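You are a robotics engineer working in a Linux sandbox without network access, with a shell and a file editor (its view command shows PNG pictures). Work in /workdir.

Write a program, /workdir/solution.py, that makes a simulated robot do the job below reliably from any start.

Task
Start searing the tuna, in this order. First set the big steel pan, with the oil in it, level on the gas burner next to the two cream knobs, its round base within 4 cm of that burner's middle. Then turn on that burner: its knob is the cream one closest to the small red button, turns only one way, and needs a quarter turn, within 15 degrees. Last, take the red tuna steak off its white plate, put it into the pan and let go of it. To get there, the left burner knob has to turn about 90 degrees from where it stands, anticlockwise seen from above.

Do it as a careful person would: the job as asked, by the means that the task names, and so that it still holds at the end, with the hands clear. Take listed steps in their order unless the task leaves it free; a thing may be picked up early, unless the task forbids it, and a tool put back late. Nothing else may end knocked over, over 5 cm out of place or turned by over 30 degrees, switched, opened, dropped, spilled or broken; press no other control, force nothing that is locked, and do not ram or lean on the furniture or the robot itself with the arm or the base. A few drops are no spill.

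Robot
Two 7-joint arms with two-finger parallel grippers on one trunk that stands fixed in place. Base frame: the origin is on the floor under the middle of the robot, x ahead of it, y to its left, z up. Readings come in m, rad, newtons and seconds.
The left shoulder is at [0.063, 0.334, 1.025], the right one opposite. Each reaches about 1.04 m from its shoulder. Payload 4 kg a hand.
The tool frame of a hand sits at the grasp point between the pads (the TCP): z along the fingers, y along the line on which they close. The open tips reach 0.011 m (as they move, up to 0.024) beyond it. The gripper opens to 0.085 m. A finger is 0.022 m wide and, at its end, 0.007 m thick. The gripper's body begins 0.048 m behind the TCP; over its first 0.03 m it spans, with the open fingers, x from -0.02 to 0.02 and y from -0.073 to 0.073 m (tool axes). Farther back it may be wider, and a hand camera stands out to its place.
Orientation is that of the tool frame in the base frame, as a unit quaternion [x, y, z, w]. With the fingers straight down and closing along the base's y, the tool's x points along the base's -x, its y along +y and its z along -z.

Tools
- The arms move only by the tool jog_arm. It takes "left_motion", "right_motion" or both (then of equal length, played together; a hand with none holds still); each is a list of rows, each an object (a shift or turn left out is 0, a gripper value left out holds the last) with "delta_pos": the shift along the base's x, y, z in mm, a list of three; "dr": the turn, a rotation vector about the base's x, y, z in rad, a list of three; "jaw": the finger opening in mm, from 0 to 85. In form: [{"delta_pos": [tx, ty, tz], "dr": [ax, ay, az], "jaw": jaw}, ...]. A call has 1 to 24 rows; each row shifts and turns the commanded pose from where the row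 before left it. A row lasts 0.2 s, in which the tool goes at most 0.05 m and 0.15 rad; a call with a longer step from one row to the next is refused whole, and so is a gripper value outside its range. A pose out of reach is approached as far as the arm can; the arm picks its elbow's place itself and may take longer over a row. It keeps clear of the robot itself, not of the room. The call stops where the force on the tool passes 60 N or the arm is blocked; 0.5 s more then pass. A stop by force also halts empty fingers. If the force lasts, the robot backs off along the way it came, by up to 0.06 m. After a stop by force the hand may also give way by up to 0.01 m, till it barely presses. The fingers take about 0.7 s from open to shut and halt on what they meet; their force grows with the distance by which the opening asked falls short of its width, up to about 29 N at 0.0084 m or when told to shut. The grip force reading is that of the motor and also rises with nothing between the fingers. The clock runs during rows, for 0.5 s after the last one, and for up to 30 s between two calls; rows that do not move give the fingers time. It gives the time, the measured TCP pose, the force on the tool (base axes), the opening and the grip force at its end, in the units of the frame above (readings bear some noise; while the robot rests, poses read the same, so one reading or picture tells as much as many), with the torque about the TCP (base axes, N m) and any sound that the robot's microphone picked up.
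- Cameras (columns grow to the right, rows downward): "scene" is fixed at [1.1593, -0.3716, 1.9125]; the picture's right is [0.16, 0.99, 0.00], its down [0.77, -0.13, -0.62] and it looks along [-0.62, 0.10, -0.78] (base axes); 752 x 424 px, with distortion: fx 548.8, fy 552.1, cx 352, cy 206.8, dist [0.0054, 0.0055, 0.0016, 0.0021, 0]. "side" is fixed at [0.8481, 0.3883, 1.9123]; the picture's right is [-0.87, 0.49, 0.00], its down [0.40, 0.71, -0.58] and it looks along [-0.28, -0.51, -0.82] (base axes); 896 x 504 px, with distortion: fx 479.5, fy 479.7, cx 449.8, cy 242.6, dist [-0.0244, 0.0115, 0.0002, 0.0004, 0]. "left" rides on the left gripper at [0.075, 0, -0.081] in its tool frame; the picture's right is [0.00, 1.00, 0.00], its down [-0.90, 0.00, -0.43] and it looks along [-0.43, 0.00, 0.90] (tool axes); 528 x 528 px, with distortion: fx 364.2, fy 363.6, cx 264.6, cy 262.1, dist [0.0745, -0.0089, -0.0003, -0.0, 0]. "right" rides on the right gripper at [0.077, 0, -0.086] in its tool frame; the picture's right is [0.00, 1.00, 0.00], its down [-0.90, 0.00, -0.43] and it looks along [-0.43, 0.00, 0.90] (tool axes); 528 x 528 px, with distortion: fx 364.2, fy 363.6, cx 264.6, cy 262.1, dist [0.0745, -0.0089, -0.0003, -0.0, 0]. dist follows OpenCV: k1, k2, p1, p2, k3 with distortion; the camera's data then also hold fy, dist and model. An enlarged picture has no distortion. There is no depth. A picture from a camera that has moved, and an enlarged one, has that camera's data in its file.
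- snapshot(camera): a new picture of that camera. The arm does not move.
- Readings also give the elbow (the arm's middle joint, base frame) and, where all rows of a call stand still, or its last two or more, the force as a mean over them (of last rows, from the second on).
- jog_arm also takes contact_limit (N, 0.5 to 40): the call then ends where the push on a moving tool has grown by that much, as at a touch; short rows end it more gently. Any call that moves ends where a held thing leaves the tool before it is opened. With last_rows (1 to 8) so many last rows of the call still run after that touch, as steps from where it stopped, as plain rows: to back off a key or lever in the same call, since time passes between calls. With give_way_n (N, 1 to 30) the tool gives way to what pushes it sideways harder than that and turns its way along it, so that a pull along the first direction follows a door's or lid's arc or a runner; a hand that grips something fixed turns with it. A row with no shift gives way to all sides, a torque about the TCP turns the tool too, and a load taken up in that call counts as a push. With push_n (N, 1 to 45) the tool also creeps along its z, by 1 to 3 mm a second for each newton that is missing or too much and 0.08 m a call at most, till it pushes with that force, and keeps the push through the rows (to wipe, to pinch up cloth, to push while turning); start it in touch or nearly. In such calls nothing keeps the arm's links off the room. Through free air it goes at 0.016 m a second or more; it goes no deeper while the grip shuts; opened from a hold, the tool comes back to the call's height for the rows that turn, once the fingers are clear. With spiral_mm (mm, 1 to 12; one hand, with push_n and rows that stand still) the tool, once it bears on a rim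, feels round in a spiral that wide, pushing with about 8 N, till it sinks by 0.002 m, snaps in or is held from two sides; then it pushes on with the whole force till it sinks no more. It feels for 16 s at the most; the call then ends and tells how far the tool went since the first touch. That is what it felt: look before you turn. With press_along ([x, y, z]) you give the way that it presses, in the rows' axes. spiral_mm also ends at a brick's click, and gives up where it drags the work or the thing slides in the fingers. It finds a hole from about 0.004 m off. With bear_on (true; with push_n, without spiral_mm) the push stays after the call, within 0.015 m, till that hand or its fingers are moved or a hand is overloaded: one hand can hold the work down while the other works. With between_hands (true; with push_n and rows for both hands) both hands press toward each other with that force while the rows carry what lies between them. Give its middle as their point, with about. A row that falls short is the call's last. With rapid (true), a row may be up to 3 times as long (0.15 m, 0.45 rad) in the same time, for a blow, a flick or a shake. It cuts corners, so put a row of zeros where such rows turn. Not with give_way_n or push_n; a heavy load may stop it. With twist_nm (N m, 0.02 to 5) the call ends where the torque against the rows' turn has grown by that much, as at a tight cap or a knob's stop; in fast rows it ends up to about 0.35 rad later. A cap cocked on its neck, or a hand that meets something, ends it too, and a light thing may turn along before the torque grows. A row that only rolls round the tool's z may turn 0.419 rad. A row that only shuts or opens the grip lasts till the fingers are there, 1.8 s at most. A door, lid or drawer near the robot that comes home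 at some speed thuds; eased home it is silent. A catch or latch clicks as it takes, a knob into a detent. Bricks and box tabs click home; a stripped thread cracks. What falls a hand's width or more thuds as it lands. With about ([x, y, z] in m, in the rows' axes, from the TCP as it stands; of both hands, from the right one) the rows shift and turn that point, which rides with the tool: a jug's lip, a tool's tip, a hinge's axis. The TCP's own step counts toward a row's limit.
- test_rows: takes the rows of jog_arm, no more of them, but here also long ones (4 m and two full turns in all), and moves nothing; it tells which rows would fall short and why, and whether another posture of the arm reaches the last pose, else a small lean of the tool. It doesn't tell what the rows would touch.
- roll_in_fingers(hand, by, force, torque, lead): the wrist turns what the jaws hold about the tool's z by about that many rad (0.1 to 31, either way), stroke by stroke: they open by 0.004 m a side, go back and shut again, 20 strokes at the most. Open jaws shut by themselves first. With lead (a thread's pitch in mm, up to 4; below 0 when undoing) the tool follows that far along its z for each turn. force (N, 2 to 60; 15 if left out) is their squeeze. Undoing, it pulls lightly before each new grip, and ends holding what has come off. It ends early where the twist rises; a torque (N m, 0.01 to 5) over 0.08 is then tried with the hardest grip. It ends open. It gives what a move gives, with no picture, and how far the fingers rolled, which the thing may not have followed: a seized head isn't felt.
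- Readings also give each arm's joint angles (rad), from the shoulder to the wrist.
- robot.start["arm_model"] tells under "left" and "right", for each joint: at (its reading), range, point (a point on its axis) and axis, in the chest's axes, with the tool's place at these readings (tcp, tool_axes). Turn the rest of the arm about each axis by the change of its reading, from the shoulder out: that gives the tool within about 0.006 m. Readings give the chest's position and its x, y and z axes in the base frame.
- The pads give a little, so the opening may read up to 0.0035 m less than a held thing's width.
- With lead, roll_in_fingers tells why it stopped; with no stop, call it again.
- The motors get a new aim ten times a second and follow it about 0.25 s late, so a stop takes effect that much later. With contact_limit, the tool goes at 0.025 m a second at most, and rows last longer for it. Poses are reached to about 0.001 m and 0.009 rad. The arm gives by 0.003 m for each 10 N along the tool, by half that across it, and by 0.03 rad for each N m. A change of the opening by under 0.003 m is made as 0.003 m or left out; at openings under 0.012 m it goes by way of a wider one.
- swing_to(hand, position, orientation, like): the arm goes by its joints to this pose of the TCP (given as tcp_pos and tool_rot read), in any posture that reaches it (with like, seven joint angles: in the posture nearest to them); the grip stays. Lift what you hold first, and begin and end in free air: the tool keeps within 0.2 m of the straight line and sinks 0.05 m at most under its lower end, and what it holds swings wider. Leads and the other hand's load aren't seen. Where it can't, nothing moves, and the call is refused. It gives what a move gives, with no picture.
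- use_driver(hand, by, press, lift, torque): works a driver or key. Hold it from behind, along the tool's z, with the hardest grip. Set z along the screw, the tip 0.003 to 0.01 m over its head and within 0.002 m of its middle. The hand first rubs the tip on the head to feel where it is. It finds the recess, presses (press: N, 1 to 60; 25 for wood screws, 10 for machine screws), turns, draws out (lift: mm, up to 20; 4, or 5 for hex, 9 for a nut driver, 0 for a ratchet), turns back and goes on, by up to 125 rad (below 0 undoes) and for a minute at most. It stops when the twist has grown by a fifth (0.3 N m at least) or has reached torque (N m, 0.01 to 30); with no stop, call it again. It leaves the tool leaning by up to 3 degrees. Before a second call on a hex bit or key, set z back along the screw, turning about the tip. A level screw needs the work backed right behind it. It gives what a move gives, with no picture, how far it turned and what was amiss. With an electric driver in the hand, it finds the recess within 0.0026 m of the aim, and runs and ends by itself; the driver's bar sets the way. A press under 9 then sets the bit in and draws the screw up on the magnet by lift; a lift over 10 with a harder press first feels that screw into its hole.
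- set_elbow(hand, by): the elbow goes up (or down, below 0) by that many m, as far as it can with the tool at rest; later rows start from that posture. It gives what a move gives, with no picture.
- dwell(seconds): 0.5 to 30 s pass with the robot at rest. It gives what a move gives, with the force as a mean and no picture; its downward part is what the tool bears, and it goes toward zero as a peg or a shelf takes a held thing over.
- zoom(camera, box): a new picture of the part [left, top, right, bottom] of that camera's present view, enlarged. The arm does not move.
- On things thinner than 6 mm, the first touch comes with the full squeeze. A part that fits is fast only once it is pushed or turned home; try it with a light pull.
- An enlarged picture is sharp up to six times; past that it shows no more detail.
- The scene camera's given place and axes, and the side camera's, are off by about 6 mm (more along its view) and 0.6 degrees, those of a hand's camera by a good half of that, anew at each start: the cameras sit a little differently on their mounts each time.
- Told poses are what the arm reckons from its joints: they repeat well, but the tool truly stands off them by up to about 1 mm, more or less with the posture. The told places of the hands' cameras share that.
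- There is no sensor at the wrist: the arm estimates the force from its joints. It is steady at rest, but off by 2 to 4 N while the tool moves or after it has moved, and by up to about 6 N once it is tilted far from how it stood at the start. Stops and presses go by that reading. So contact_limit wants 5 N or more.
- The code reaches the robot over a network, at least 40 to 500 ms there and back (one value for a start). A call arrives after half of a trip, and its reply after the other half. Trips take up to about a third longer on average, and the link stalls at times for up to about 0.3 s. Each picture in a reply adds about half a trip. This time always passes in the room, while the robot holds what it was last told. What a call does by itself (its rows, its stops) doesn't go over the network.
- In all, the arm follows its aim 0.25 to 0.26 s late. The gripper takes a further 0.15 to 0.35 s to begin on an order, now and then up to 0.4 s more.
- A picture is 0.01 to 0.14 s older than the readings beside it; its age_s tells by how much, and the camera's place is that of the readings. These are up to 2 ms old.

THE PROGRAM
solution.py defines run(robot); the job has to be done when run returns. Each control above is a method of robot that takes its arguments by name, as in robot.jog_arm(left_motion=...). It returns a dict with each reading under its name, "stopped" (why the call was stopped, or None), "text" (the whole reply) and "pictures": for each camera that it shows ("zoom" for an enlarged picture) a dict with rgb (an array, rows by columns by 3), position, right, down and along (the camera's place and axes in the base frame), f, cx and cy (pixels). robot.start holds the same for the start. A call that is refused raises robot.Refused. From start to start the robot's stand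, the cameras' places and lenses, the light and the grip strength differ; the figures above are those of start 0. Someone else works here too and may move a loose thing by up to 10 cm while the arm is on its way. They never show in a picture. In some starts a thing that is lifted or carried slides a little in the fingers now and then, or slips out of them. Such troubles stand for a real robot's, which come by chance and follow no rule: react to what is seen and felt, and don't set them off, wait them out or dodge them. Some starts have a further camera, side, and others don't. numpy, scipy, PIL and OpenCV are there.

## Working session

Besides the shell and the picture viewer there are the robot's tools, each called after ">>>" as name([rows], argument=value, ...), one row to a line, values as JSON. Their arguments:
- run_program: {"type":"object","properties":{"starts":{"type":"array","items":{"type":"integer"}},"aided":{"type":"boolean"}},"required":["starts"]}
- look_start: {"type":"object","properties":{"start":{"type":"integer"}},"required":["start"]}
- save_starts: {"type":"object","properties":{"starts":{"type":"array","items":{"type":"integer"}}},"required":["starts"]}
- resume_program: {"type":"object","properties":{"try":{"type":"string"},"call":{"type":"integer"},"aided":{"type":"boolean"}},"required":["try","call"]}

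Start 0 reads:
t: 0.0
left_tcp_pos: [0.3628, 0.0975, 1.245]
left_tool_rot: [-0.001, 1.0, -0.001, -0.001]
left_contact_force: [0.0, 0.0, 0.0]
left_moment: [0.0, 0.0, 0.0]
left_gripper_width: 0.0851
left_grasp_force: 0.1
left_joint angles: [0.646, 0.218, -0.005, 0.965, -0.002, 1.958, 2.491]
left_elbow: [0.136, 0.2801, 1.4361]
right_tcp_pos: [0.3339, -0.1731, 1.245]
right_tool_rot: [0.0, 1.0, 0.001, 0.001]
right_contact_force: [0.0, 0.0, 0.0]
right_moment: [0.0, 0.0, 0.0]
right_gripper_width: 0.0851
right_grasp_force: 0.1
right_joint angles: [0.513, 0.049, -0.002, 1.166, 0.0, 1.925, 2.625]
right_elbow: [0.08, -0.325, 1.4449]
chest position: [-0.0, -0.0001, 1.0248]
chest axes: [[1.0, -0.0002, 0.0], [0.0002, 1.0, 0.0], [0.0, 0.0, 1.0]]
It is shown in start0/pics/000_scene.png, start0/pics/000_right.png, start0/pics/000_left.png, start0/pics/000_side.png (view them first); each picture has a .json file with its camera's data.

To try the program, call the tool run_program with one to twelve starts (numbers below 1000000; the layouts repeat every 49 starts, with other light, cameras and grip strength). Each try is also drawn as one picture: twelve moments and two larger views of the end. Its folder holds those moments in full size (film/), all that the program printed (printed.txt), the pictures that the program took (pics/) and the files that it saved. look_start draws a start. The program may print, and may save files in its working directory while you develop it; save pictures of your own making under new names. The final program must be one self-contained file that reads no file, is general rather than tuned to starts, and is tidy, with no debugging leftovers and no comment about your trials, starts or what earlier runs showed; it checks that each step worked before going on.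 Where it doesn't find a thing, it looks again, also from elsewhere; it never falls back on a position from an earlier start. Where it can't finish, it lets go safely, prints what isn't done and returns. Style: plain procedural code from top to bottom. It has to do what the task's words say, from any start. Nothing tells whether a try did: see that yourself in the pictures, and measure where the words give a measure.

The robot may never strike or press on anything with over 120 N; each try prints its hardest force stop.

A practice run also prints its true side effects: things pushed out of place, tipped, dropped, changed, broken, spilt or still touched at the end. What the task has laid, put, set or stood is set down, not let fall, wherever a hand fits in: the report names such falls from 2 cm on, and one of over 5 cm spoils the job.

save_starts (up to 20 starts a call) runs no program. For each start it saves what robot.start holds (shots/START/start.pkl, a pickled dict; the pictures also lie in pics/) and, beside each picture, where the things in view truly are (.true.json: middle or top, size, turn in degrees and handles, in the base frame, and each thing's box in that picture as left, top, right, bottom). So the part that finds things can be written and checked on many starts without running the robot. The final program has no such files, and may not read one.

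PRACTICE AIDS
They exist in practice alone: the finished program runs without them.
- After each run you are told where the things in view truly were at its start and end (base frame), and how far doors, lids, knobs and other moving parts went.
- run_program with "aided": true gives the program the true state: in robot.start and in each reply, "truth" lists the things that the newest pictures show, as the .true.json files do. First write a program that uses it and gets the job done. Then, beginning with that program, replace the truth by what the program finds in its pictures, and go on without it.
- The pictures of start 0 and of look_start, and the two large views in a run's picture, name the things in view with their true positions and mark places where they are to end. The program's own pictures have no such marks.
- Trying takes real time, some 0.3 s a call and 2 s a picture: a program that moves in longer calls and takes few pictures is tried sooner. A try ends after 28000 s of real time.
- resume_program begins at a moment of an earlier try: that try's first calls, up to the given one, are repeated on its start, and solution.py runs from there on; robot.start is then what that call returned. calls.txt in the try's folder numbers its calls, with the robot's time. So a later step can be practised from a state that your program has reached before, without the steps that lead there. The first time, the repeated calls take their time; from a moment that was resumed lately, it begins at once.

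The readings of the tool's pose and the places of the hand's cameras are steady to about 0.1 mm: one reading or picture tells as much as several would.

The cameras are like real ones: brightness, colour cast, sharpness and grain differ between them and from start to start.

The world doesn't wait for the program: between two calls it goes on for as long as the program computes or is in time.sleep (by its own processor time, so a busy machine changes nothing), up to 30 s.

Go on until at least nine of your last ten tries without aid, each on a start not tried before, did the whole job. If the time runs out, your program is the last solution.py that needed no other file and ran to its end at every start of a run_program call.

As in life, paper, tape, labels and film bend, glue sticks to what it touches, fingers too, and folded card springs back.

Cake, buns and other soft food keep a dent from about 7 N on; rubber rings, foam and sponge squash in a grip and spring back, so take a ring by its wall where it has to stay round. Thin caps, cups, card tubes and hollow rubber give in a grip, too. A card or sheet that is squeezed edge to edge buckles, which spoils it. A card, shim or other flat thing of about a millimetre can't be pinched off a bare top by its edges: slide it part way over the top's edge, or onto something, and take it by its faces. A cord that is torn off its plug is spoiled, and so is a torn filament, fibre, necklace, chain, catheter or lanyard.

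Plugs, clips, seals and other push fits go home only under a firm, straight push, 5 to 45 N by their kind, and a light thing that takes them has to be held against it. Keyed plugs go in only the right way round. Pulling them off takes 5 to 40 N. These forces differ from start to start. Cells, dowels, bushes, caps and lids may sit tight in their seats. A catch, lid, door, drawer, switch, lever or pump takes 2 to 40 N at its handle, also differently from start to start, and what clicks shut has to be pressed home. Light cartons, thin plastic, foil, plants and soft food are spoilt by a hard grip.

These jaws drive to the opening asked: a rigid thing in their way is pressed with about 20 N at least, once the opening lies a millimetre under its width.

```bash
cd /workdir; ls -laR . | head -50; for f in start0/pics/*.json; do echo $f; cat $f; echo; done; nproc; free -g; python3 -V; pip list 2>/dev/null | head -50
```

```text
.:
total 16
drwxr-xr-x  4 agent agent 4096 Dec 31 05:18 .
drwxr-xr-x 22 root  root  4096 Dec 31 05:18 ..
drwxr-xr-x  2 agent agent 4096 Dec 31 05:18 pics
drwxr-xr-x  3 agent agent 4096 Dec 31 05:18 start0

./pics:
total 8
drwxr-xr-x 2 agent agent 4096 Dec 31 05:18 .
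drwxr-xr-x 4 agent agent 4096 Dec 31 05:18 ..

./start0:
total 12
drwxr-xr-x 3 agent agent 4096 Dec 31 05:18 .
drwxr-xr-x 4 agent agent 4096 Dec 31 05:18 ..
drwxr-xr-x 2 agent agent 4096 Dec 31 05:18 pics

./start0/pics:
total 1864
drwxr-xr-x 2 agent agent   4096 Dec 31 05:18 .
drwxr-xr-x 3 agent agent   4096 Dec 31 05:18 ..
-rw-r--r-- 1 agent agent    274 Jan  1  1970 000_left.json
-rw-r--r-- 1 agent agent 388315 Jan  1  1970 000_left.png
-rw-r--r-- 1 agent agent    275 Jan  1  1970 000_right.json
-rw-r--r-- 1 agent agent 375548 Jan  1  1970 000_right.png
-rw-r--r-- 1 agent agent    275 Jan  1  1970 000_scene.json
-rw-r--r-- 1 agent agent 469791 Jan  1  1970 000_scene.png
-rw-r--r-- 1 agent agent    273 Jan  1  1970 000_side.json
-rw-r--r-- 1 agent agent 643889 Jan  1  1970 000_side.png
start0/pics/000_left.json
{"position": [0.2885, 0.0977, 1.3262], "right": [-0.0005, 1.0, -0.0033], "down": [0.9036, 0.0018, 0.4284], "along": [0.4284, -0.0027, -0.9036], "f": 364.2, "cx": 264.6, "cy": 262.1, "fy": 363.6, "dist": [0.0745, -0.0089, -0.0003, -0.0, 0], "model": "radial", "age_s": 0.032}
start0/pics/000_right.json
{"position": [0.2575, -0.1726, 1.3306], "right": [0.0015, 1.0, -0.0004], "down": [0.9025, -0.0012, 0.4307], "along": [0.4307, -0.0009, -0.9025], "f": 364.2, "cx": 264.6, "cy": 262.1, "fy": 363.6, "dist": [0.0745, -0.0089, -0.0003, -0.0, 0], "model": "radial", "age_s": 0.041}
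start0/pics/000_scene.json
{"position": [1.1593, -0.3716, 1.9125], "right": [0.1624, 0.9867, 0.0], "down": [0.7704, -0.1268, -0.6248], "along": [-0.6165, 0.1015, -0.7808], "f": 548.8, "cx": 352.0, "cy": 206.8, "fy": 552.1, "dist": [0.0054, 0.0055, 0.0016, 0.0021, 0], "model": "radial", "age_s": 0.047}
start0/pics/000_side.json
{"position": [0.8481, 0.3883, 1.9123], "right": [-0.8734, 0.487, 0.0], "down": [0.397, 0.712, -0.5792], "along": [-0.2821, -0.5058, -0.8152], "f": 479.5, "cx": 449.8, "cy": 242.6, "fy": 479.7, "dist": [-0.0244, 0.0115, 0.0002, 0.0004, 0], "model": "radial", "age_s": 0.034}
2
               total        used        free      shared  buff/cache   available
Mem:               3           0           3           0           0           3
Swap:              0           0           0
Python 3.13.15
```

View /workdir/start0/pics/000_scene.png

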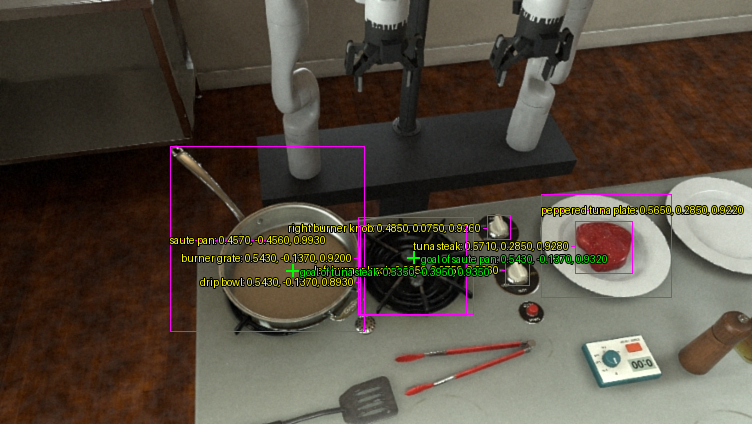

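View /workdir/start0/pics/000_side.png

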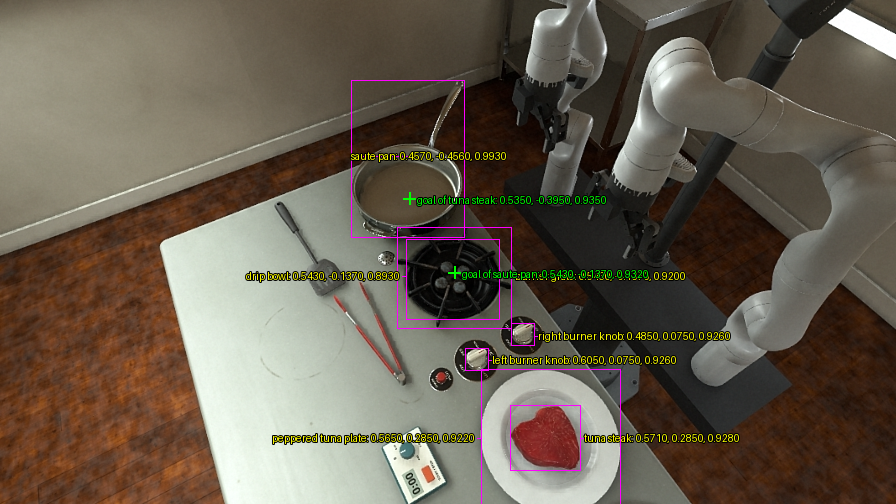

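View /workdir/start0/pics/000_left.png

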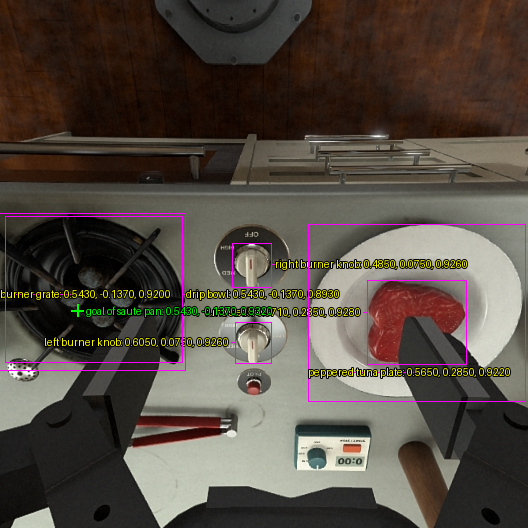

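View /workdir/start0/pics/000_right.png

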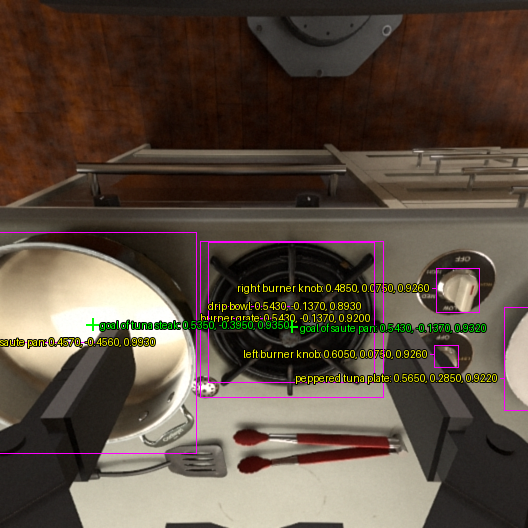

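>>> save_starts(starts=[0,1,2,3,4,5,6,7,8,9,10,11,12,13,14,15,16,17,18,19])

```text
shots/0: start.pkl, pics/000_scene.true.json, pics/000_right.true.json, pics/000_left.true.json, pics/000_side.true.json
shots/1: start.pkl, pics/000_scene.true.json, pics/000_right.true.json, pics/000_left.true.json, pics/000_side.true.json
shots/2: start.pkl, pics/000_scene.true.json, pics/000_right.true.json, pics/000_left.true.json, pics/000_side.true.json
shots/3: start.pkl, pics/000_scene.true.json, pics/000_right.true.json, pics/000_left.true.json, pics/000_side.true.json
shots/4: start.pkl, pics/000_scene.true.json, pics/000_right.true.json, pics/000_left.true.json, pics/000_side.true.json
shots/5: start.pkl, pics/000_scene.true.json, pics/000_right.true.json, pics/000_left.true.json, pics/000_side.true.json
shots/6: start.pkl, pics/000_scene.true.json, pics/000_right.true.json, pics/000_left.true.json, pics/000_side.true.json
shots/7: start.pkl, pics/000_scene.true.json, pics/000_right.true.json, pics/000_left.true.json, pics/000_side.true.json
shots/8: start.pkl, pics/000_scene.true.json, pics/000_right.true.json, pics/000_left.true.json, pics/000_side.true.json
shots/9: start.pkl, pics/000_scene.true.json, pics/000_right.true.json, pics/000_left.true.json, pics/000_side.true.json
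shots/10: start.pkl, pics/000_scene.true.json, pics/000_right.true.json, pics/000_left.true.json, pics/000_side.true.json
shots/11: start.pkl, pics/000_scene.true.json, pics/000_right.true.json, pics/000_left.true.json, pics/000_side.true.json
shots/12: start.pkl, pics/000_scene.true.json, pics/000_right.true.json, pics/000_left.true.json, pics/000_side.true.json
shots/13: start.pkl, pics/000_scene.true.json, pics/000_right.true.json, pics/000_left.true.json, pics/000_side.true.json
shots/14: start.pkl, pics/000_scene.true.json, pics/000_right.true.json, pics/000_left.true.json, pics/000_side.true.json
shots/15: start.pkl, pics/000_scene.true.json, pics/000_right.true.json, pics/000_left.true.json, pics/000_side.true.json
shots/16: start.pkl, pics/000_scene.true.json, pics/000_right.true.json, pics/000_left.true.json, pics/000_side.true.json
shots/17: start.pkl, pics/000_scene.true.json, pics/000_right.true.json, pics/000_left.true.json, pics/000_side.true.json
shots/18: start.pkl, pics/000_scene.true.json, pics/000_right.true.json, pics/000_left.true.json, pics/000_side.true.json
shots/19: start.pkl, pics/000_scene.true.json, pics/000_right.true.json, pics/000_left.true.json, pics/000_side.true.json
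```

```bash
cd /workdir; ls -R shots/0 pics; cat shots/0/pics/000_scene.true.json; echo; python3 -c "
import pickle
s=pickle.load(open('shots/0/start.pkl','rb'))
for k,v in s.items():
    if k=='pictures':
        for c,p in v.items(): print(c,{a:(b if a!='rgb' else b.shape) for a,b in p.items()})
    else: print(k,repr(v))
import cv2,scipy,numpy;print(cv2.__version__,scipy.__version__,numpy.__version__)
try:
    import matplotlib; print('mpl')
except Exception as e: print(e)
"
```

```text
pics:

shots/0:
pics
start.pkl

shots/0/pics:
000_left.json
000_left.png
000_left.true.json
000_right.json
000_right.png
000_right.true.json
000_scene.json
000_scene.png
000_scene.true.json
000_side.json
000_side.png
000_side.true.json
{"time_s": 0.0, "things": [{"name": "saute pan", "centre": [0.457, -0.456, 0.993], "size": [0.55, 0.28, 0.123], "yaw": -142.0, "tilt": 0, "foot_top_z": [0.932, 1.055], "handles": [[0.322, -0.561, 1.038]], "box": [170, 146, 364, 331]}, {"name": "left burner", "top": [0.543, -0.137, 0.932], "size": [0.18, 0.18], "yaw": -90.0}, {"name": "left burner knob", "centre": [0.605, 0.075, 0.926], "handles": [[0.605, 0.075, 0.937]], "moves": "turns", "axis": [0.0, 0.0, 1.0], "pivot": [0.605, 0.075, 0.914], "now": 0.0, "shut_open": [0.0, 180.0], "box": [505, 259, 529, 285]}, {"name": "tuna steak", "centre": [0.571, 0.285, 0.928], "corners": [[0.62, 0.31, 0.92], [0.537, 0.343, 0.925], [0.514, 0.247, 0.925], [0.627, 0.243, 0.925]], "top_z": 0.943, "box": [575, 221, 632, 273]}, {"name": "saute pan", "top": [0.535, -0.395, 0.935], "size": [0.164, 0.164], "yaw": -90.0}, {"name": "right burner knob", "centre": [0.485, 0.075, 0.926], "handles": [[0.485, 0.075, 0.937]], "moves": "turns", "axis": [0.0, 0.0, 1.0], "pivot": [0.485, 0.075, 0.914], "now": 0.0, "shut_open": [0.0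, 180.0], "box": [487, 215, 510, 239]}, {"name": "burner grate", "centre": [0.543, -0.137, 0.92], "size": [0.242, 0.242, 0.024], "yaw": -89.0, "tilt": 0, "foot_top_z": [0.908, 0.932], "box": [358, 217, 473, 314]}, {"name": "drip bowl", "centre": [0.543, -0.137, 0.893], "size": [0.228, 0.228, 0.025], "yaw": -90.0, "tilt": 0, "foot_top_z": [0.881, 0.906], "box": [360, 225, 466, 315]}, {"name": "peppered tuna plate", "centre": [0.565, 0.285, 0.922], "size": [0.27, 0.27, 0.024], "yaw": -70.0, "tilt": 0, "foot_top_z": [0.91, 0.934], "box": [541, 194, 671, 297]}]}
stopped None
text 't: 0.0\nleft_tcp_pos: [0.3628, 0.0975, 1.245]\nleft_tool_rot: [-0.001, 1.0, -0.001, -0.001]\nleft_contact_force: [0.0, 0.0, 0.0]\nleft_moment: [0.0, 0.0, 0.0]\nleft_gripper_width: 0.0851\nleft_grasp_force: 0.1\nleft_joint angles: [0.646, 0.218, -0.005, 0.965, -0.002, 1.958, 2.491]\nleft_elbow: [0.136, 0.2801, 1.4361]\nright_tcp_pos: [0.3339, -0.1731, 1.245]\nright_tool_rot: [0.0, 1.0, 0.001, 0.001]\nright_contact_force: [0.0, 0.0, 0.0]\nright_moment: [0.0, 0.0, 0.0]\nright_gripper_width: 0.0851\nright_grasp_force: 0.1\nright_joint angles: [0.513, 0.049, -0.002, 1.166, 0.0, 1.925, 2.625]\nright_elbow: [0.08, -0.325, 1.4449]\nchest position: [-0.0, -0.0001, 1.0248]\nchest axes: [[1.0, -0.0002, 0.0], [0.0002, 1.0, 0.0], [0.0, 0.0, 1.0]]'
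t 0.0
left_tcp_pos [0.3628, 0.0975, 1.245]
left_tool_rot [-0.001, 1.0, -0.001, -0.001]
left_contact_force [0.0, 0.0, 0.0]
left_moment [0.0, 0.0, 0.0]
left_gripper_width 0.0851
left_grasp_force 0.1
left_joint angles [0.646, 0.218, -0.005, 0.965, -0.002, 1.958, 2.491]
left_elbow [0.136, 0.2801, 1.4361]
right_tcp_pos [0.3339, -0.1731, 1.245]
right_tool_rot [0.0, 1.0, 0.001, 0.001]
right_contact_force [0.0, 0.0, 0.0]
right_moment [0.0, 0.0, 0.0]
right_gripper_width 0.0851
right_grasp_force 0.1
right_joint angles [0.513, 0.049, -0.002, 1.166, 0.0, 1.925, 2.625]
right_elbow [0.08, -0.325, 1.4449]
chest position [-0.0, -0.0001, 1.0248]
chest axes [[1.0, -0.0002, 0.0], [0.0002, 1.0, 0.0], [0.0, 0.0, 1.0]]
scene {'position': array([ 1.1593, -0.3716,  1.9125]), 'right': array([0.1624, 0.9867, 0.    ]), 'down': array([ 0.7704, -0.1268, -0.6248]), 'along': array([-0.6165,  0.1015, -0.7808]), 'f': 548.8, 'cx': 352.0, 'cy': 206.8, 'fy': 552.1, 'dist': array([0.0054, 0.0055, 0.0016, 0.0021, 0.    ]), 'model': 'radial', 'age_s': 0.047, 'rgb': (424, 752, 3)}
right {'position': array([ 0.2575, -0.1726,  1.3306]), 'right': array([ 1.5e-03,  1.0e+00, -4.0e-04]), 'down': array([ 0.9025, -0.0012,  0.4307]), 'along': array([ 4.307e-01, -9.000e-04, -9.025e-01]), 'f': 364.2, 'cx': 264.6, 'cy': 262.1, 'fy': 363.6, 'dist': array([ 0.0745, -0.0089, -0.0003, -0.    ,  0.    ]), 'model': 'radial', 'age_s': 0.041, 'rgb': (528, 528, 3)}
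left {'position': array([0.2885, 0.0977, 1.3262]), 'right': array([-5.0e-04,  1.0e+00, -3.3e-03]), 'down': array([0.9036, 0.0018, 0.4284]), 'along': array([ 0.4284, -0.0027, -0.9036]), 'f': 364.2, 'cx': 264.6, 'cy': 262.1, 'fy': 363.6, 'dist': array([ 0.0745, -0.0089, -0.0003, -0.    ,  0.    ]), 'model': 'radial', 'age_s': 0.032, 'rgb': (528, 528, 3)}
side {'position': array([0.8481, 0.3883, 1.9123]), 'right': array([-0.8734,  0.487 ,  0.    ]), 'down': array([ 0.397 ,  0.712 , -0.5792]), 'along': array([-0.2821, -0.5058, -0.8152]), 'f': 479.5, 'cx': 449.8, 'cy': 242.6, 'fy': 479.7, 'dist': array([-0.0244,  0.0115,  0.0002,  0.0004,  0.    ]), 'model': 'radial', 'age_s': 0.034, 'rgb': (504, 896, 3)}
arm_model {'left': {'at': [0.64507, 0.21747, -0.00506, 0.96604, -0.00122, 1.95826, 2.49006], 'range': [[-3.05433, 3.05433], [-2.19911, 2.19911], [-3.05433, 3.05433], [0.03491, 2.53073], [-3.05433, 3.05433], [-2.04204, 2.04204], [-3.05433, 3.05433]], 'point': [[0.06, 0.33, -0.1284], [0.0632, 0.3343, 0.0], [0.1033, 0.3121, 0.2054], [0.1358, 0.2797, 0.4109], [0.2856, 0.1579, 0.4896], [0.3636, 0.0985, 0.5296], [0.3633, 0.098, 0.3621]], 'axis': [[0.0, 0.0, -1.0], [0.6013, 0.7991, 0.0], [0.1725, -0.1298, 0.9764], [0.6051, 0.7961, -0.0011], [0.7374, -0.56, 0.3777], [0.6055, 0.7958, -0.0023], [-0.0015, -0.0018, -1.0]], 'slides': [False, False, False, False, False, False, False], 'tcp': [0.3631, 0.0978, 0.2201], 'tool_axes': [[-1.0, -0.0011, 0.0015], [-0.0011, 1.0, -0.0018], [-0.0015, -0.0018, -1.0]]}, 'right': {'at': [0.51382, 0.04869, -0.00192, 1.1664, -0.00017, 1.9251, 2.62515], 'range': [[-3.05433, 3.05433], [-2.19911, 2.19911], [-3.05433, 3.05433], [0.03491, 2.53073], [-3.05433, 3.05433], [-2.04204, 2.04204], [-3.05433, 3.05433]], 'point': [[0.06, -0.33, -0.1284], [0.0626, -0.3347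, 0.0], [0.0747, -0.3352, 0.2101], [0.0805, -0.3246, 0.4203], [0.2473, -0.2227, 0.4928], [0.3336, -0.1736, 0.5297], [0.3337, -0.1733, 0.3623]], 'axis': [[0.0, 0.0, 1.0], [-0.4915, 0.8709, 0.0], [-0.0424, -0.0239, -0.9988], [-0.4932, 0.8699, 0.0001], [-0.8155, -0.4623, -0.3483], [-0.4933, 0.8699, 0.0003], [-0.001, -0.0009, 1.0]], 'slides': [False, False, False, False, False, False, False], 'tcp': [0.3338, -0.1732, 0.2202], 'tool_axes': [[-1.0, 0.0006, -0.001], [0.0006, 1.0, 0.0009], [0.001, 0.0009, -1.0]]}}
4.12.0 1.16.1 2.3.5
No module named 'matplotlib'
```

>>> save_starts(starts=[20,21,22,23,24,25,26,27,28,29,30,31,32,33,34,35,36,37,38,39])

```text
shots/20: start.pkl, pics/000_scene.true.json, pics/000_right.true.json, pics/000_left.true.json, pics/000_side.true.json
shots/21: start.pkl, pics/000_scene.true.json, pics/000_right.true.json, pics/000_left.true.json, pics/000_side.true.json
shots/22: start.pkl, pics/000_scene.true.json, pics/000_right.true.json, pics/000_left.true.json, pics/000_side.true.json
shots/23: start.pkl, pics/000_scene.true.json, pics/000_right.true.json, pics/000_left.true.json, pics/000_side.true.json
shots/24: start.pkl, pics/000_scene.true.json, pics/000_right.true.json, pics/000_left.true.json, pics/000_side.true.json
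shots/25: start.pkl, pics/000_scene.true.json, pics/000_right.true.json, pics/000_left.true.json, pics/000_side.true.json
shots/26: start.pkl, pics/000_scene.true.json, pics/000_right.true.json, pics/000_left.true.json, pics/000_side.true.json
shots/27: start.pkl, pics/000_scene.true.json, pics/000_right.true.json, pics/000_left.true.json, pics/000_side.true.json
shots/28: start.pkl, pics/000_scene.true.json, pics/000_right.true.json, pics/000_left.true.json, pics/000_side.true.json
shots/29: start.pkl, pics/000_scene.true.json, pics/000_right.true.json, pics/000_left.true.json, pics/000_side.true.json
shots/30: start.pkl, pics/000_scene.true.json, pics/000_right.true.json, pics/000_left.true.json, pics/000_side.true.json
shots/31: start.pkl, pics/000_scene.true.json, pics/000_right.true.json, pics/000_left.true.json, pics/000_side.true.json
shots/32: start.pkl, pics/000_scene.true.json, pics/000_right.true.json, pics/000_left.true.json, pics/000_side.true.json
shots/33: start.pkl, pics/000_scene.true.json, pics/000_right.true.json, pics/000_left.true.json, pics/000_side.true.json
shots/34: start.pkl, pics/000_scene.true.json, pics/000_right.true.json, pics/000_left.true.json, pics/000_side.true.json
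shots/35: start.pkl, pics/000_scene.true.json, pics/000_right.true.json, pics/000_left.true.json, pics/000_side.true.json
shots/36: start.pkl, pics/000_scene.true.json, pics/000_right.true.json, pics/000_left.true.json, pics/000_side.true.json
shots/37: start.pkl, pics/000_scene.true.json, pics/000_right.true.json, pics/000_left.true.json, pics/000_side.true.json
shots/38: start.pkl, pics/000_scene.true.json, pics/000_right.true.json, pics/000_left.true.json, pics/000_side.true.json
shots/39: start.pkl, pics/000_scene.true.json, pics/000_right.true.json, pics/000_left.true.json, pics/000_side.true.json
```

```bash
cd /workdir; mkdir -p dev out; cat > dev/mont.py <<'E'
import cv2,numpy as np,sys
def mont(ims,cols,w=None,labels=None):
    o=[]
    for i,im in enumerate(ims):
        if w: im=cv2.resize(im,(w[0],w[1]),interpolation=cv2.INTER_AREA)
        im=im.copy()
        if labels: cv2.putText(im,str(labels[i]),(4,18),0,0.6,(0,255,255),2)
        o.append(im)
    while len(o)%cols: o.append(o[0]*0)
    return np.vstack([np.hstack(o[i:i+cols]) for i in range(0,len(o),cols)])
E
python3 -c "
import sys;sys.path.insert(0,'dev')
from mont import *
import json,glob,pickle
for a in (0,12):
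  r=range(a,a+12)
  cv2.imwrite(f'out/m{a}.png',mont([cv2.imread(f'shots/{i}/pics/000_scene.png') for i in r],3,(660,372),list(r)))
for i in range(40):
    T={}
    for f in glob.glob(f'shots/{i}/pics/*.true.json'):
        for t in json.load(open(f))['things']:
            T[t['name']+('T' if 'top' in t else '')]=t
    s=pickle.load(open(f'shots/{i}/start.pkl','rb'))
    g=lambda n,k:T.get(n,{}).get(k)
    print(i,'pan',g('saute panT','top'),g('saute pan','yaw'),g('saute pan','size'),'B',g('left burnerT','top'),g('left burnerT','yaw'),'K',g('left burner knob','centre'),g('left burner knob','now'),'T',g('tuna steak','centre'),list(s['pictures']).__len__(),s['pictures']['scene']['rgb'].shape[:2])
print(T.keys())
"
```

```text
0 pan [0.535, -0.395, 0.935] -142.0 [0.55, 0.28, 0.123] B [0.543, -0.137, 0.932] -90.0 K [0.605, 0.075, 0.926] 0.0 T [0.571, 0.285, 0.928] 4 (424, 752)
1 pan [0.435, -0.295, 0.935] -142.0 [0.55, 0.28, 0.123] B [0.443, -0.037, 0.932] -90.0 K [0.505, 0.175, 0.926] 0.0 T [0.471, 0.385, 0.928] 4 (424, 752)
2 pan [0.435, -0.345, 0.935] -142.0 [0.55, 0.28, 0.123] B [0.443, -0.087, 0.932] -90.0 K [0.505, 0.125, 0.926] 0.0 T [0.471, 0.335, 0.928] 4 (424, 752)
3 pan [0.535, -0.345, 0.935] -142.0 [0.55, 0.28, 0.123] B [0.543, -0.087, 0.932] -90.0 K [0.605, 0.125, 0.926] 0.0 T [0.571, 0.335, 0.928] 4 (424, 752)
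4 pan [0.485, -0.295, 0.935] -142.0 [0.55, 0.28, 0.123] B [0.493, -0.037, 0.932] -90.0 K [0.555, 0.175, 0.926] 0.0 T [0.521, 0.385, 0.928] 4 (424, 752)
5 pan [0.485, -0.345, 0.935] -142.0 [0.55, 0.28, 0.123] B [0.493, -0.087, 0.932] -90.0 K [0.555, 0.125, 0.926] 0.0 T [0.521, 0.335, 0.928] 4 (424, 752)
6 pan [0.535, -0.395, 0.935] -142.0 [0.55, 0.28, 0.123] B [0.543, -0.137, 0.932] -90.0 K [0.605, 0.075, 0.926] 0.0 T [0.571, 0.285, 0.928] 4 (424, 752)
7 pan [0.435, -0.295, 0.935] -142.0 [0.55, 0.28, 0.123] B [0.443, -0.037, 0.932] -90.0 K [0.505, 0.175, 0.926] 0.0 T [0.471, 0.385, 0.928] 4 (424, 752)
8 pan [0.435, -0.345, 0.935] -142.0 [0.55, 0.28, 0.123] B [0.443, -0.087, 0.932] -90.0 K [0.505, 0.125, 0.926] 0.0 T [0.471, 0.335, 0.928] 4 (424, 752)
9 pan [0.535, -0.345, 0.935] -142.0 [0.55, 0.28, 0.123] B [0.543, -0.087, 0.932] -90.0 K [0.605, 0.125, 0.926] 0.0 T [0.571, 0.335, 0.928] 4 (424, 752)
10 pan [0.485, -0.295, 0.935] -142.0 [0.55, 0.28, 0.123] B [0.493, -0.037, 0.932] -90.0 K [0.555, 0.175, 0.926] 0.0 T [0.521, 0.385, 0.928] 4 (424, 752)
11 pan [0.485, -0.345, 0.935] -142.0 [0.55, 0.28, 0.123] B [0.493, -0.087, 0.932] -90.0 K [0.555, 0.125, 0.926] 0.0 T [0.521, 0.335, 0.928] 4 (424, 752)
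12 pan [0.535, -0.395, 0.935] -142.0 [0.55, 0.28, 0.123] B [0.543, -0.137, 0.932] -90.0 K [0.605, 0.075, 0.926] 0.0 T [0.571, 0.285, 0.928] 4 (424, 752)
13 pan [0.435, -0.295, 0.935] -142.0 [0.55, 0.28, 0.123] B [0.443, -0.037, 0.932] -90.0 K [0.505, 0.175, 0.926] 0.0 T [0.471, 0.385, 0.928] 4 (424, 752)
14 pan [0.435, -0.345, 0.935] -142.0 [0.55, 0.28, 0.123] B [0.443, -0.087, 0.932] -90.0 K [0.505, 0.125, 0.926] 0.0 T [0.471, 0.335, 0.928] 4 (424, 752)
15 pan [0.535, -0.345, 0.935] -142.0 [0.55, 0.28, 0.123] B [0.543, -0.087, 0.932] -90.0 K [0.605, 0.125, 0.926] 0.0 T [0.571, 0.335, 0.928] 4 (424, 752)
16 pan [0.485, -0.295, 0.935] -142.0 [0.55, 0.28, 0.123] B [0.493, -0.037, 0.932] -90.0 K [0.555, 0.175, 0.926] 0.0 T [0.521, 0.385, 0.928] 4 (424, 752)
17 pan [0.485, -0.345, 0.935] -142.0 [0.55, 0.28, 0.123] B [0.493, -0.087, 0.932] -90.0 K [0.555, 0.125, 0.926] 0.0 T [0.521, 0.335, 0.928] 4 (424, 752)
18 pan [0.535, -0.395, 0.935] -142.0 [0.55, 0.28, 0.123] B [0.543, -0.137, 0.932] -90.0 K [0.605, 0.075, 0.926] 0.0 T [0.571, 0.285, 0.928] 4 (424, 752)
19 pan [0.435, -0.295, 0.935] -142.0 [0.55, 0.28, 0.123] B [0.443, -0.037, 0.932] -90.0 K [0.505, 0.175, 0.926] 0.0 T [0.471, 0.385, 0.928] 4 (424, 752)
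20 pan [0.435, -0.345, 0.935] -142.0 [0.55, 0.28, 0.123] B [0.443, -0.087, 0.932] -90.0 K [0.505, 0.125, 0.926] 0.0 T [0.471, 0.335, 0.928] 4 (424, 752)
21 pan [0.535, -0.345, 0.935] -142.0 [0.55, 0.28, 0.123] B [0.543, -0.087, 0.932] -90.0 K [0.605, 0.125, 0.926] 0.0 T [0.571, 0.335, 0.928] 4 (424, 752)
22 pan [0.485, -0.295, 0.935] -142.0 [0.55, 0.28, 0.123] B [0.493, -0.037, 0.932] -90.0 K [0.555, 0.175, 0.926] 0.0 T [0.521, 0.385, 0.928] 4 (424, 752)
23 pan [0.485, -0.345, 0.935] -142.0 [0.55, 0.28, 0.123] B [0.493, -0.087, 0.932] -90.0 K [0.555, 0.125, 0.926] 0.0 T [0.521, 0.335, 0.928] 4 (424, 752)
24 pan [0.535, -0.395, 0.935] -142.0 [0.55, 0.28, 0.123] B [0.543, -0.137, 0.932] -90.0 K [0.605, 0.075, 0.926] 0.0 T [0.571, 0.285, 0.928] 4 (424, 752)
25 pan [0.435, -0.295, 0.935] -142.0 [0.55, 0.28, 0.123] B [0.443, -0.037, 0.932] -90.0 K [0.505, 0.175, 0.926] 0.0 T [0.471, 0.385, 0.928] 4 (424, 752)
26 pan [0.435, -0.345, 0.935] -142.0 [0.55, 0.28, 0.123] B [0.443, -0.087, 0.932] -90.0 K [0.505, 0.125, 0.926] 0.0 T [0.471, 0.335, 0.928] 4 (424, 752)
27 pan [0.535, -0.345, 0.935] -142.0 [0.55, 0.28, 0.123] B [0.543, -0.087, 0.932] -90.0 K [0.605, 0.125, 0.926] 0.0 T [0.571, 0.335, 0.928] 4 (424, 752)
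28 pan [0.485, -0.295, 0.935] -142.0 [0.55, 0.28, 0.123] B [0.493, -0.037, 0.932] -90.0 K [0.555, 0.175, 0.926] 0.0 T [0.521, 0.385, 0.928] 4 (424, 752)
29 pan [0.485, -0.345, 0.935] -142.0 [0.55, 0.28, 0.123] B [0.493, -0.087, 0.932] -90.0 K [0.555, 0.125, 0.926] 0.0 T [0.521, 0.335, 0.928] 4 (424, 752)
30 pan [0.435, -0.345, 0.935] -142.0 [0.55, 0.28, 0.123] B [0.443, -0.087, 0.932] -90.0 K [0.505, 0.125, 0.926] 0.0 T [0.471, 0.335, 0.928] 4 (424, 752)
31 pan [0.535, -0.345, 0.935] -142.0 [0.55, 0.28, 0.123] B [0.543, -0.087, 0.932] -90.0 K [0.605, 0.125, 0.926] 0.0 T [0.571, 0.335, 0.928] 4 (424, 752)
32 pan [0.485, -0.295, 0.935] -142.0 [0.55, 0.28, 0.123] B [0.493, -0.037, 0.932] -90.0 K [0.555, 0.175, 0.926] 0.0 T [0.521, 0.385, 0.928] 4 (424, 752)
33 pan [0.485, -0.345, 0.935] -142.0 [0.55, 0.28, 0.123] B [0.493, -0.087, 0.932] -90.0 K [0.555, 0.125, 0.926] 0.0 T [0.521, 0.335, 0.928] 4 (424, 752)
34 pan [0.435, -0.345, 0.935] -142.0 [0.55, 0.28, 0.123] B [0.443, -0.087, 0.932] -90.0 K [0.505, 0.125, 0.926] 0.0 T [0.471, 0.335, 0.928] 4 (424, 752)
35 pan [0.535, -0.345, 0.935] -142.0 [0.55, 0.28, 0.123] B [0.543, -0.087, 0.932] -90.0 K [0.605, 0.125, 0.926] 0.0 T [0.571, 0.335, 0.928] 4 (424, 752)
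36 pan [0.485, -0.295, 0.935] -142.0 [0.55, 0.28, 0.123] B [0.493, -0.037, 0.932] -90.0 K [0.555, 0.175, 0.926] 0.0 T [0.521, 0.385, 0.928] 4 (424, 752)
37 pan [0.485, -0.345, 0.935] -142.0 [0.55, 0.28, 0.123] B [0.493, -0.087, 0.932] -90.0 K [0.555, 0.125, 0.926] 0.0 T [0.521, 0.335, 0.928] 4 (424, 752)
38 pan [0.435, -0.345, 0.935] -142.0 [0.55, 0.28, 0.123] B [0.443, -0.087, 0.932] -90.0 K [0.505, 0.125, 0.926] 0.0 T [0.471, 0.335, 0.928] 4 (424, 752)
39 pan [0.535, -0.345, 0.935] -142.0 [0.55, 0.28, 0.123] B [0.543, -0.087, 0.932] -90.0 K [0.605, 0.125, 0.926] 0.0 T [0.571, 0.335, 0.928] 4 (424, 752)
dict_keys(['saute pan', 'left burnerT', 'left burner knob', 'tuna steak', 'saute panT', 'right burner knob', 'burner grate', 'drip bowl', 'peppered tuna plate'])
```

View /workdir/out/m0.png

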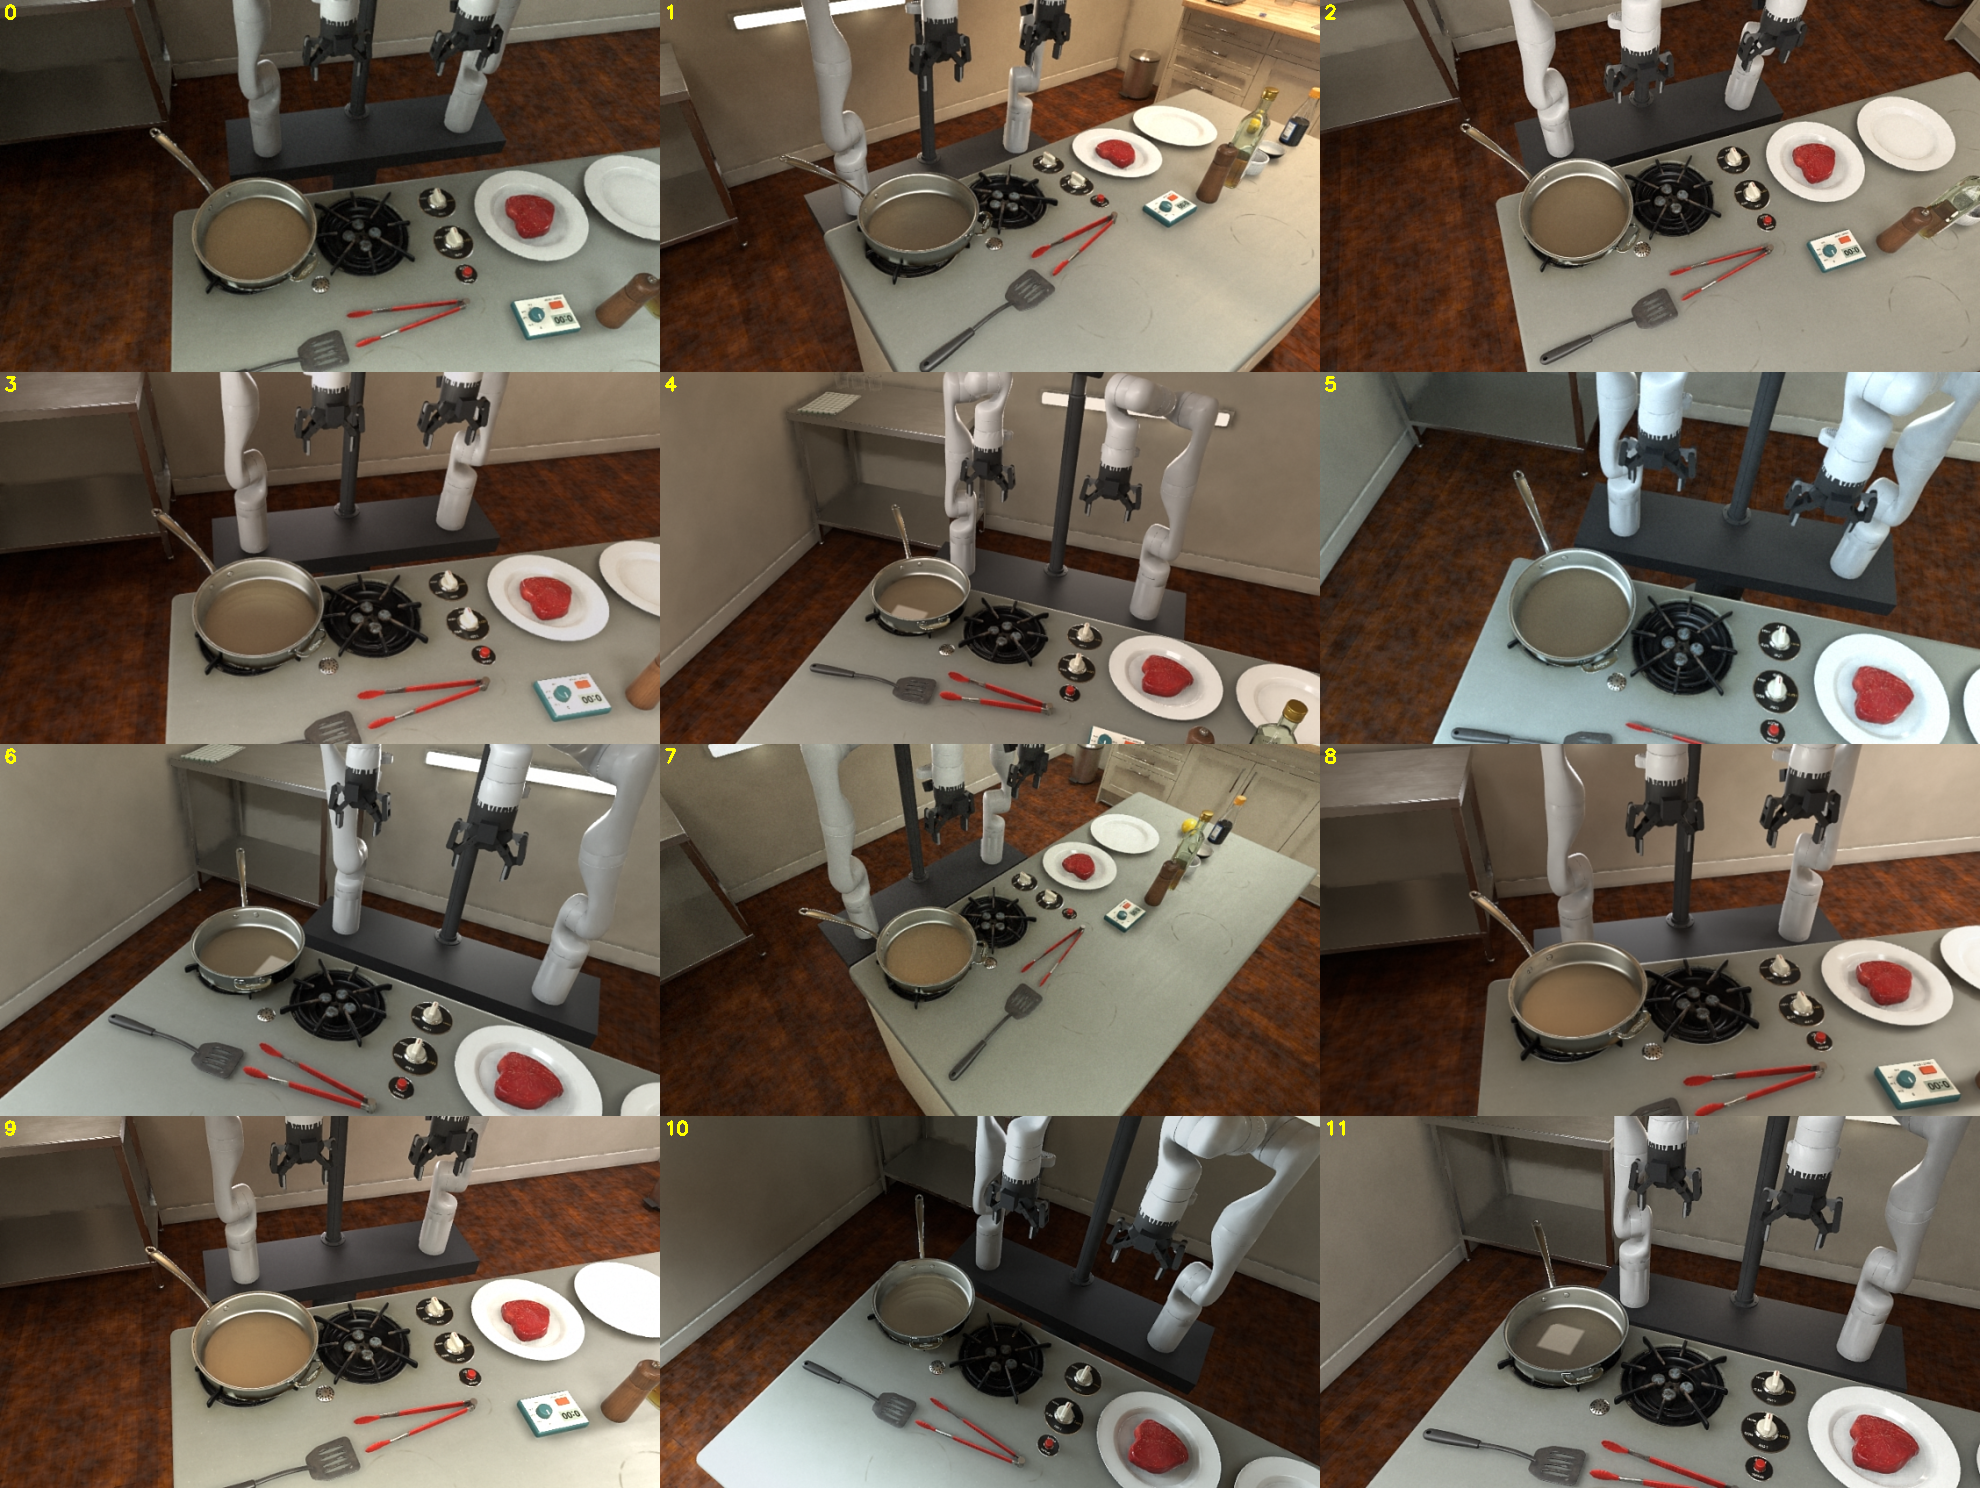

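>>> save_starts(starts=[40,41,42,43,44,45,46,47,48,49,50,51,1000,2001,30002,400003,55555,777777,123456,999])

```text
shots/40: start.pkl, pics/000_scene.true.json, pics/000_right.true.json, pics/000_left.true.json, pics/000_side.true.json
shots/41: start.pkl, pics/000_scene.true.json, pics/000_right.true.json, pics/000_left.true.json, pics/000_side.true.json
shots/42: start.pkl, pics/000_scene.true.json, pics/000_right.true.json, pics/000_left.true.json, pics/000_side.true.json
shots/43: start.pkl, pics/000_scene.true.json, pics/000_right.true.json, pics/000_left.true.json, pics/000_side.true.json
shots/44: start.pkl, pics/000_scene.true.json, pics/000_right.true.json, pics/000_left.true.json, pics/000_side.true.json
shots/45: start.pkl, pics/000_scene.true.json, pics/000_right.true.json, pics/000_left.true.json, pics/000_side.true.json
shots/46: start.pkl, pics/000_scene.true.json, pics/000_right.true.json, pics/000_left.true.json, pics/000_side.true.json
shots/47: start.pkl, pics/000_scene.true.json, pics/000_right.true.json, pics/000_left.true.json, pics/000_side.true.json
shots/48: start.pkl, pics/000_scene.true.json, pics/000_right.true.json, pics/000_left.true.json, pics/000_side.true.json
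shots/49: start.pkl, pics/000_scene.true.json, pics/000_right.true.json, pics/000_left.true.json, pics/000_side.true.json
shots/50: start.pkl, pics/000_scene.true.json, pics/000_right.true.json, pics/000_left.true.json, pics/000_side.true.json
shots/51: start.pkl, pics/000_scene.true.json, pics/000_right.true.json, pics/000_left.true.json, pics/000_side.true.json
shots/1000: start.pkl, pics/000_scene.true.json, pics/000_right.true.json, pics/000_left.true.json, pics/000_side.true.json
shots/2001: start.pkl, pics/000_scene.true.json, pics/000_right.true.json, pics/000_left.true.json, pics/000_side.true.json
shots/30002: start.pkl, pics/000_scene.true.json, pics/000_right.true.json, pics/000_left.true.json, pics/000_side.true.json
shots/400003: start.pkl, pics/000_scene.true.json, pics/000_right.true.json, pics/000_left.true.json, pics/000_side.true.json
shots/55555: start.pkl, pics/000_scene.true.json, pics/000_right.true.json, pics/000_left.true.json, pics/000_side.true.json
shots/777777: start.pkl, pics/000_scene.true.json, pics/000_right.true.json, pics/000_left.true.json, pics/000_side.true.json
shots/123456: start.pkl, pics/000_scene.true.json, pics/000_right.true.json, pics/000_left.true.json, pics/000_side.true.json
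shots/999: start.pkl, pics/000_scene.true.json, pics/000_right.true.json, pics/000_left.true.json, pics/000_side.true.json
```

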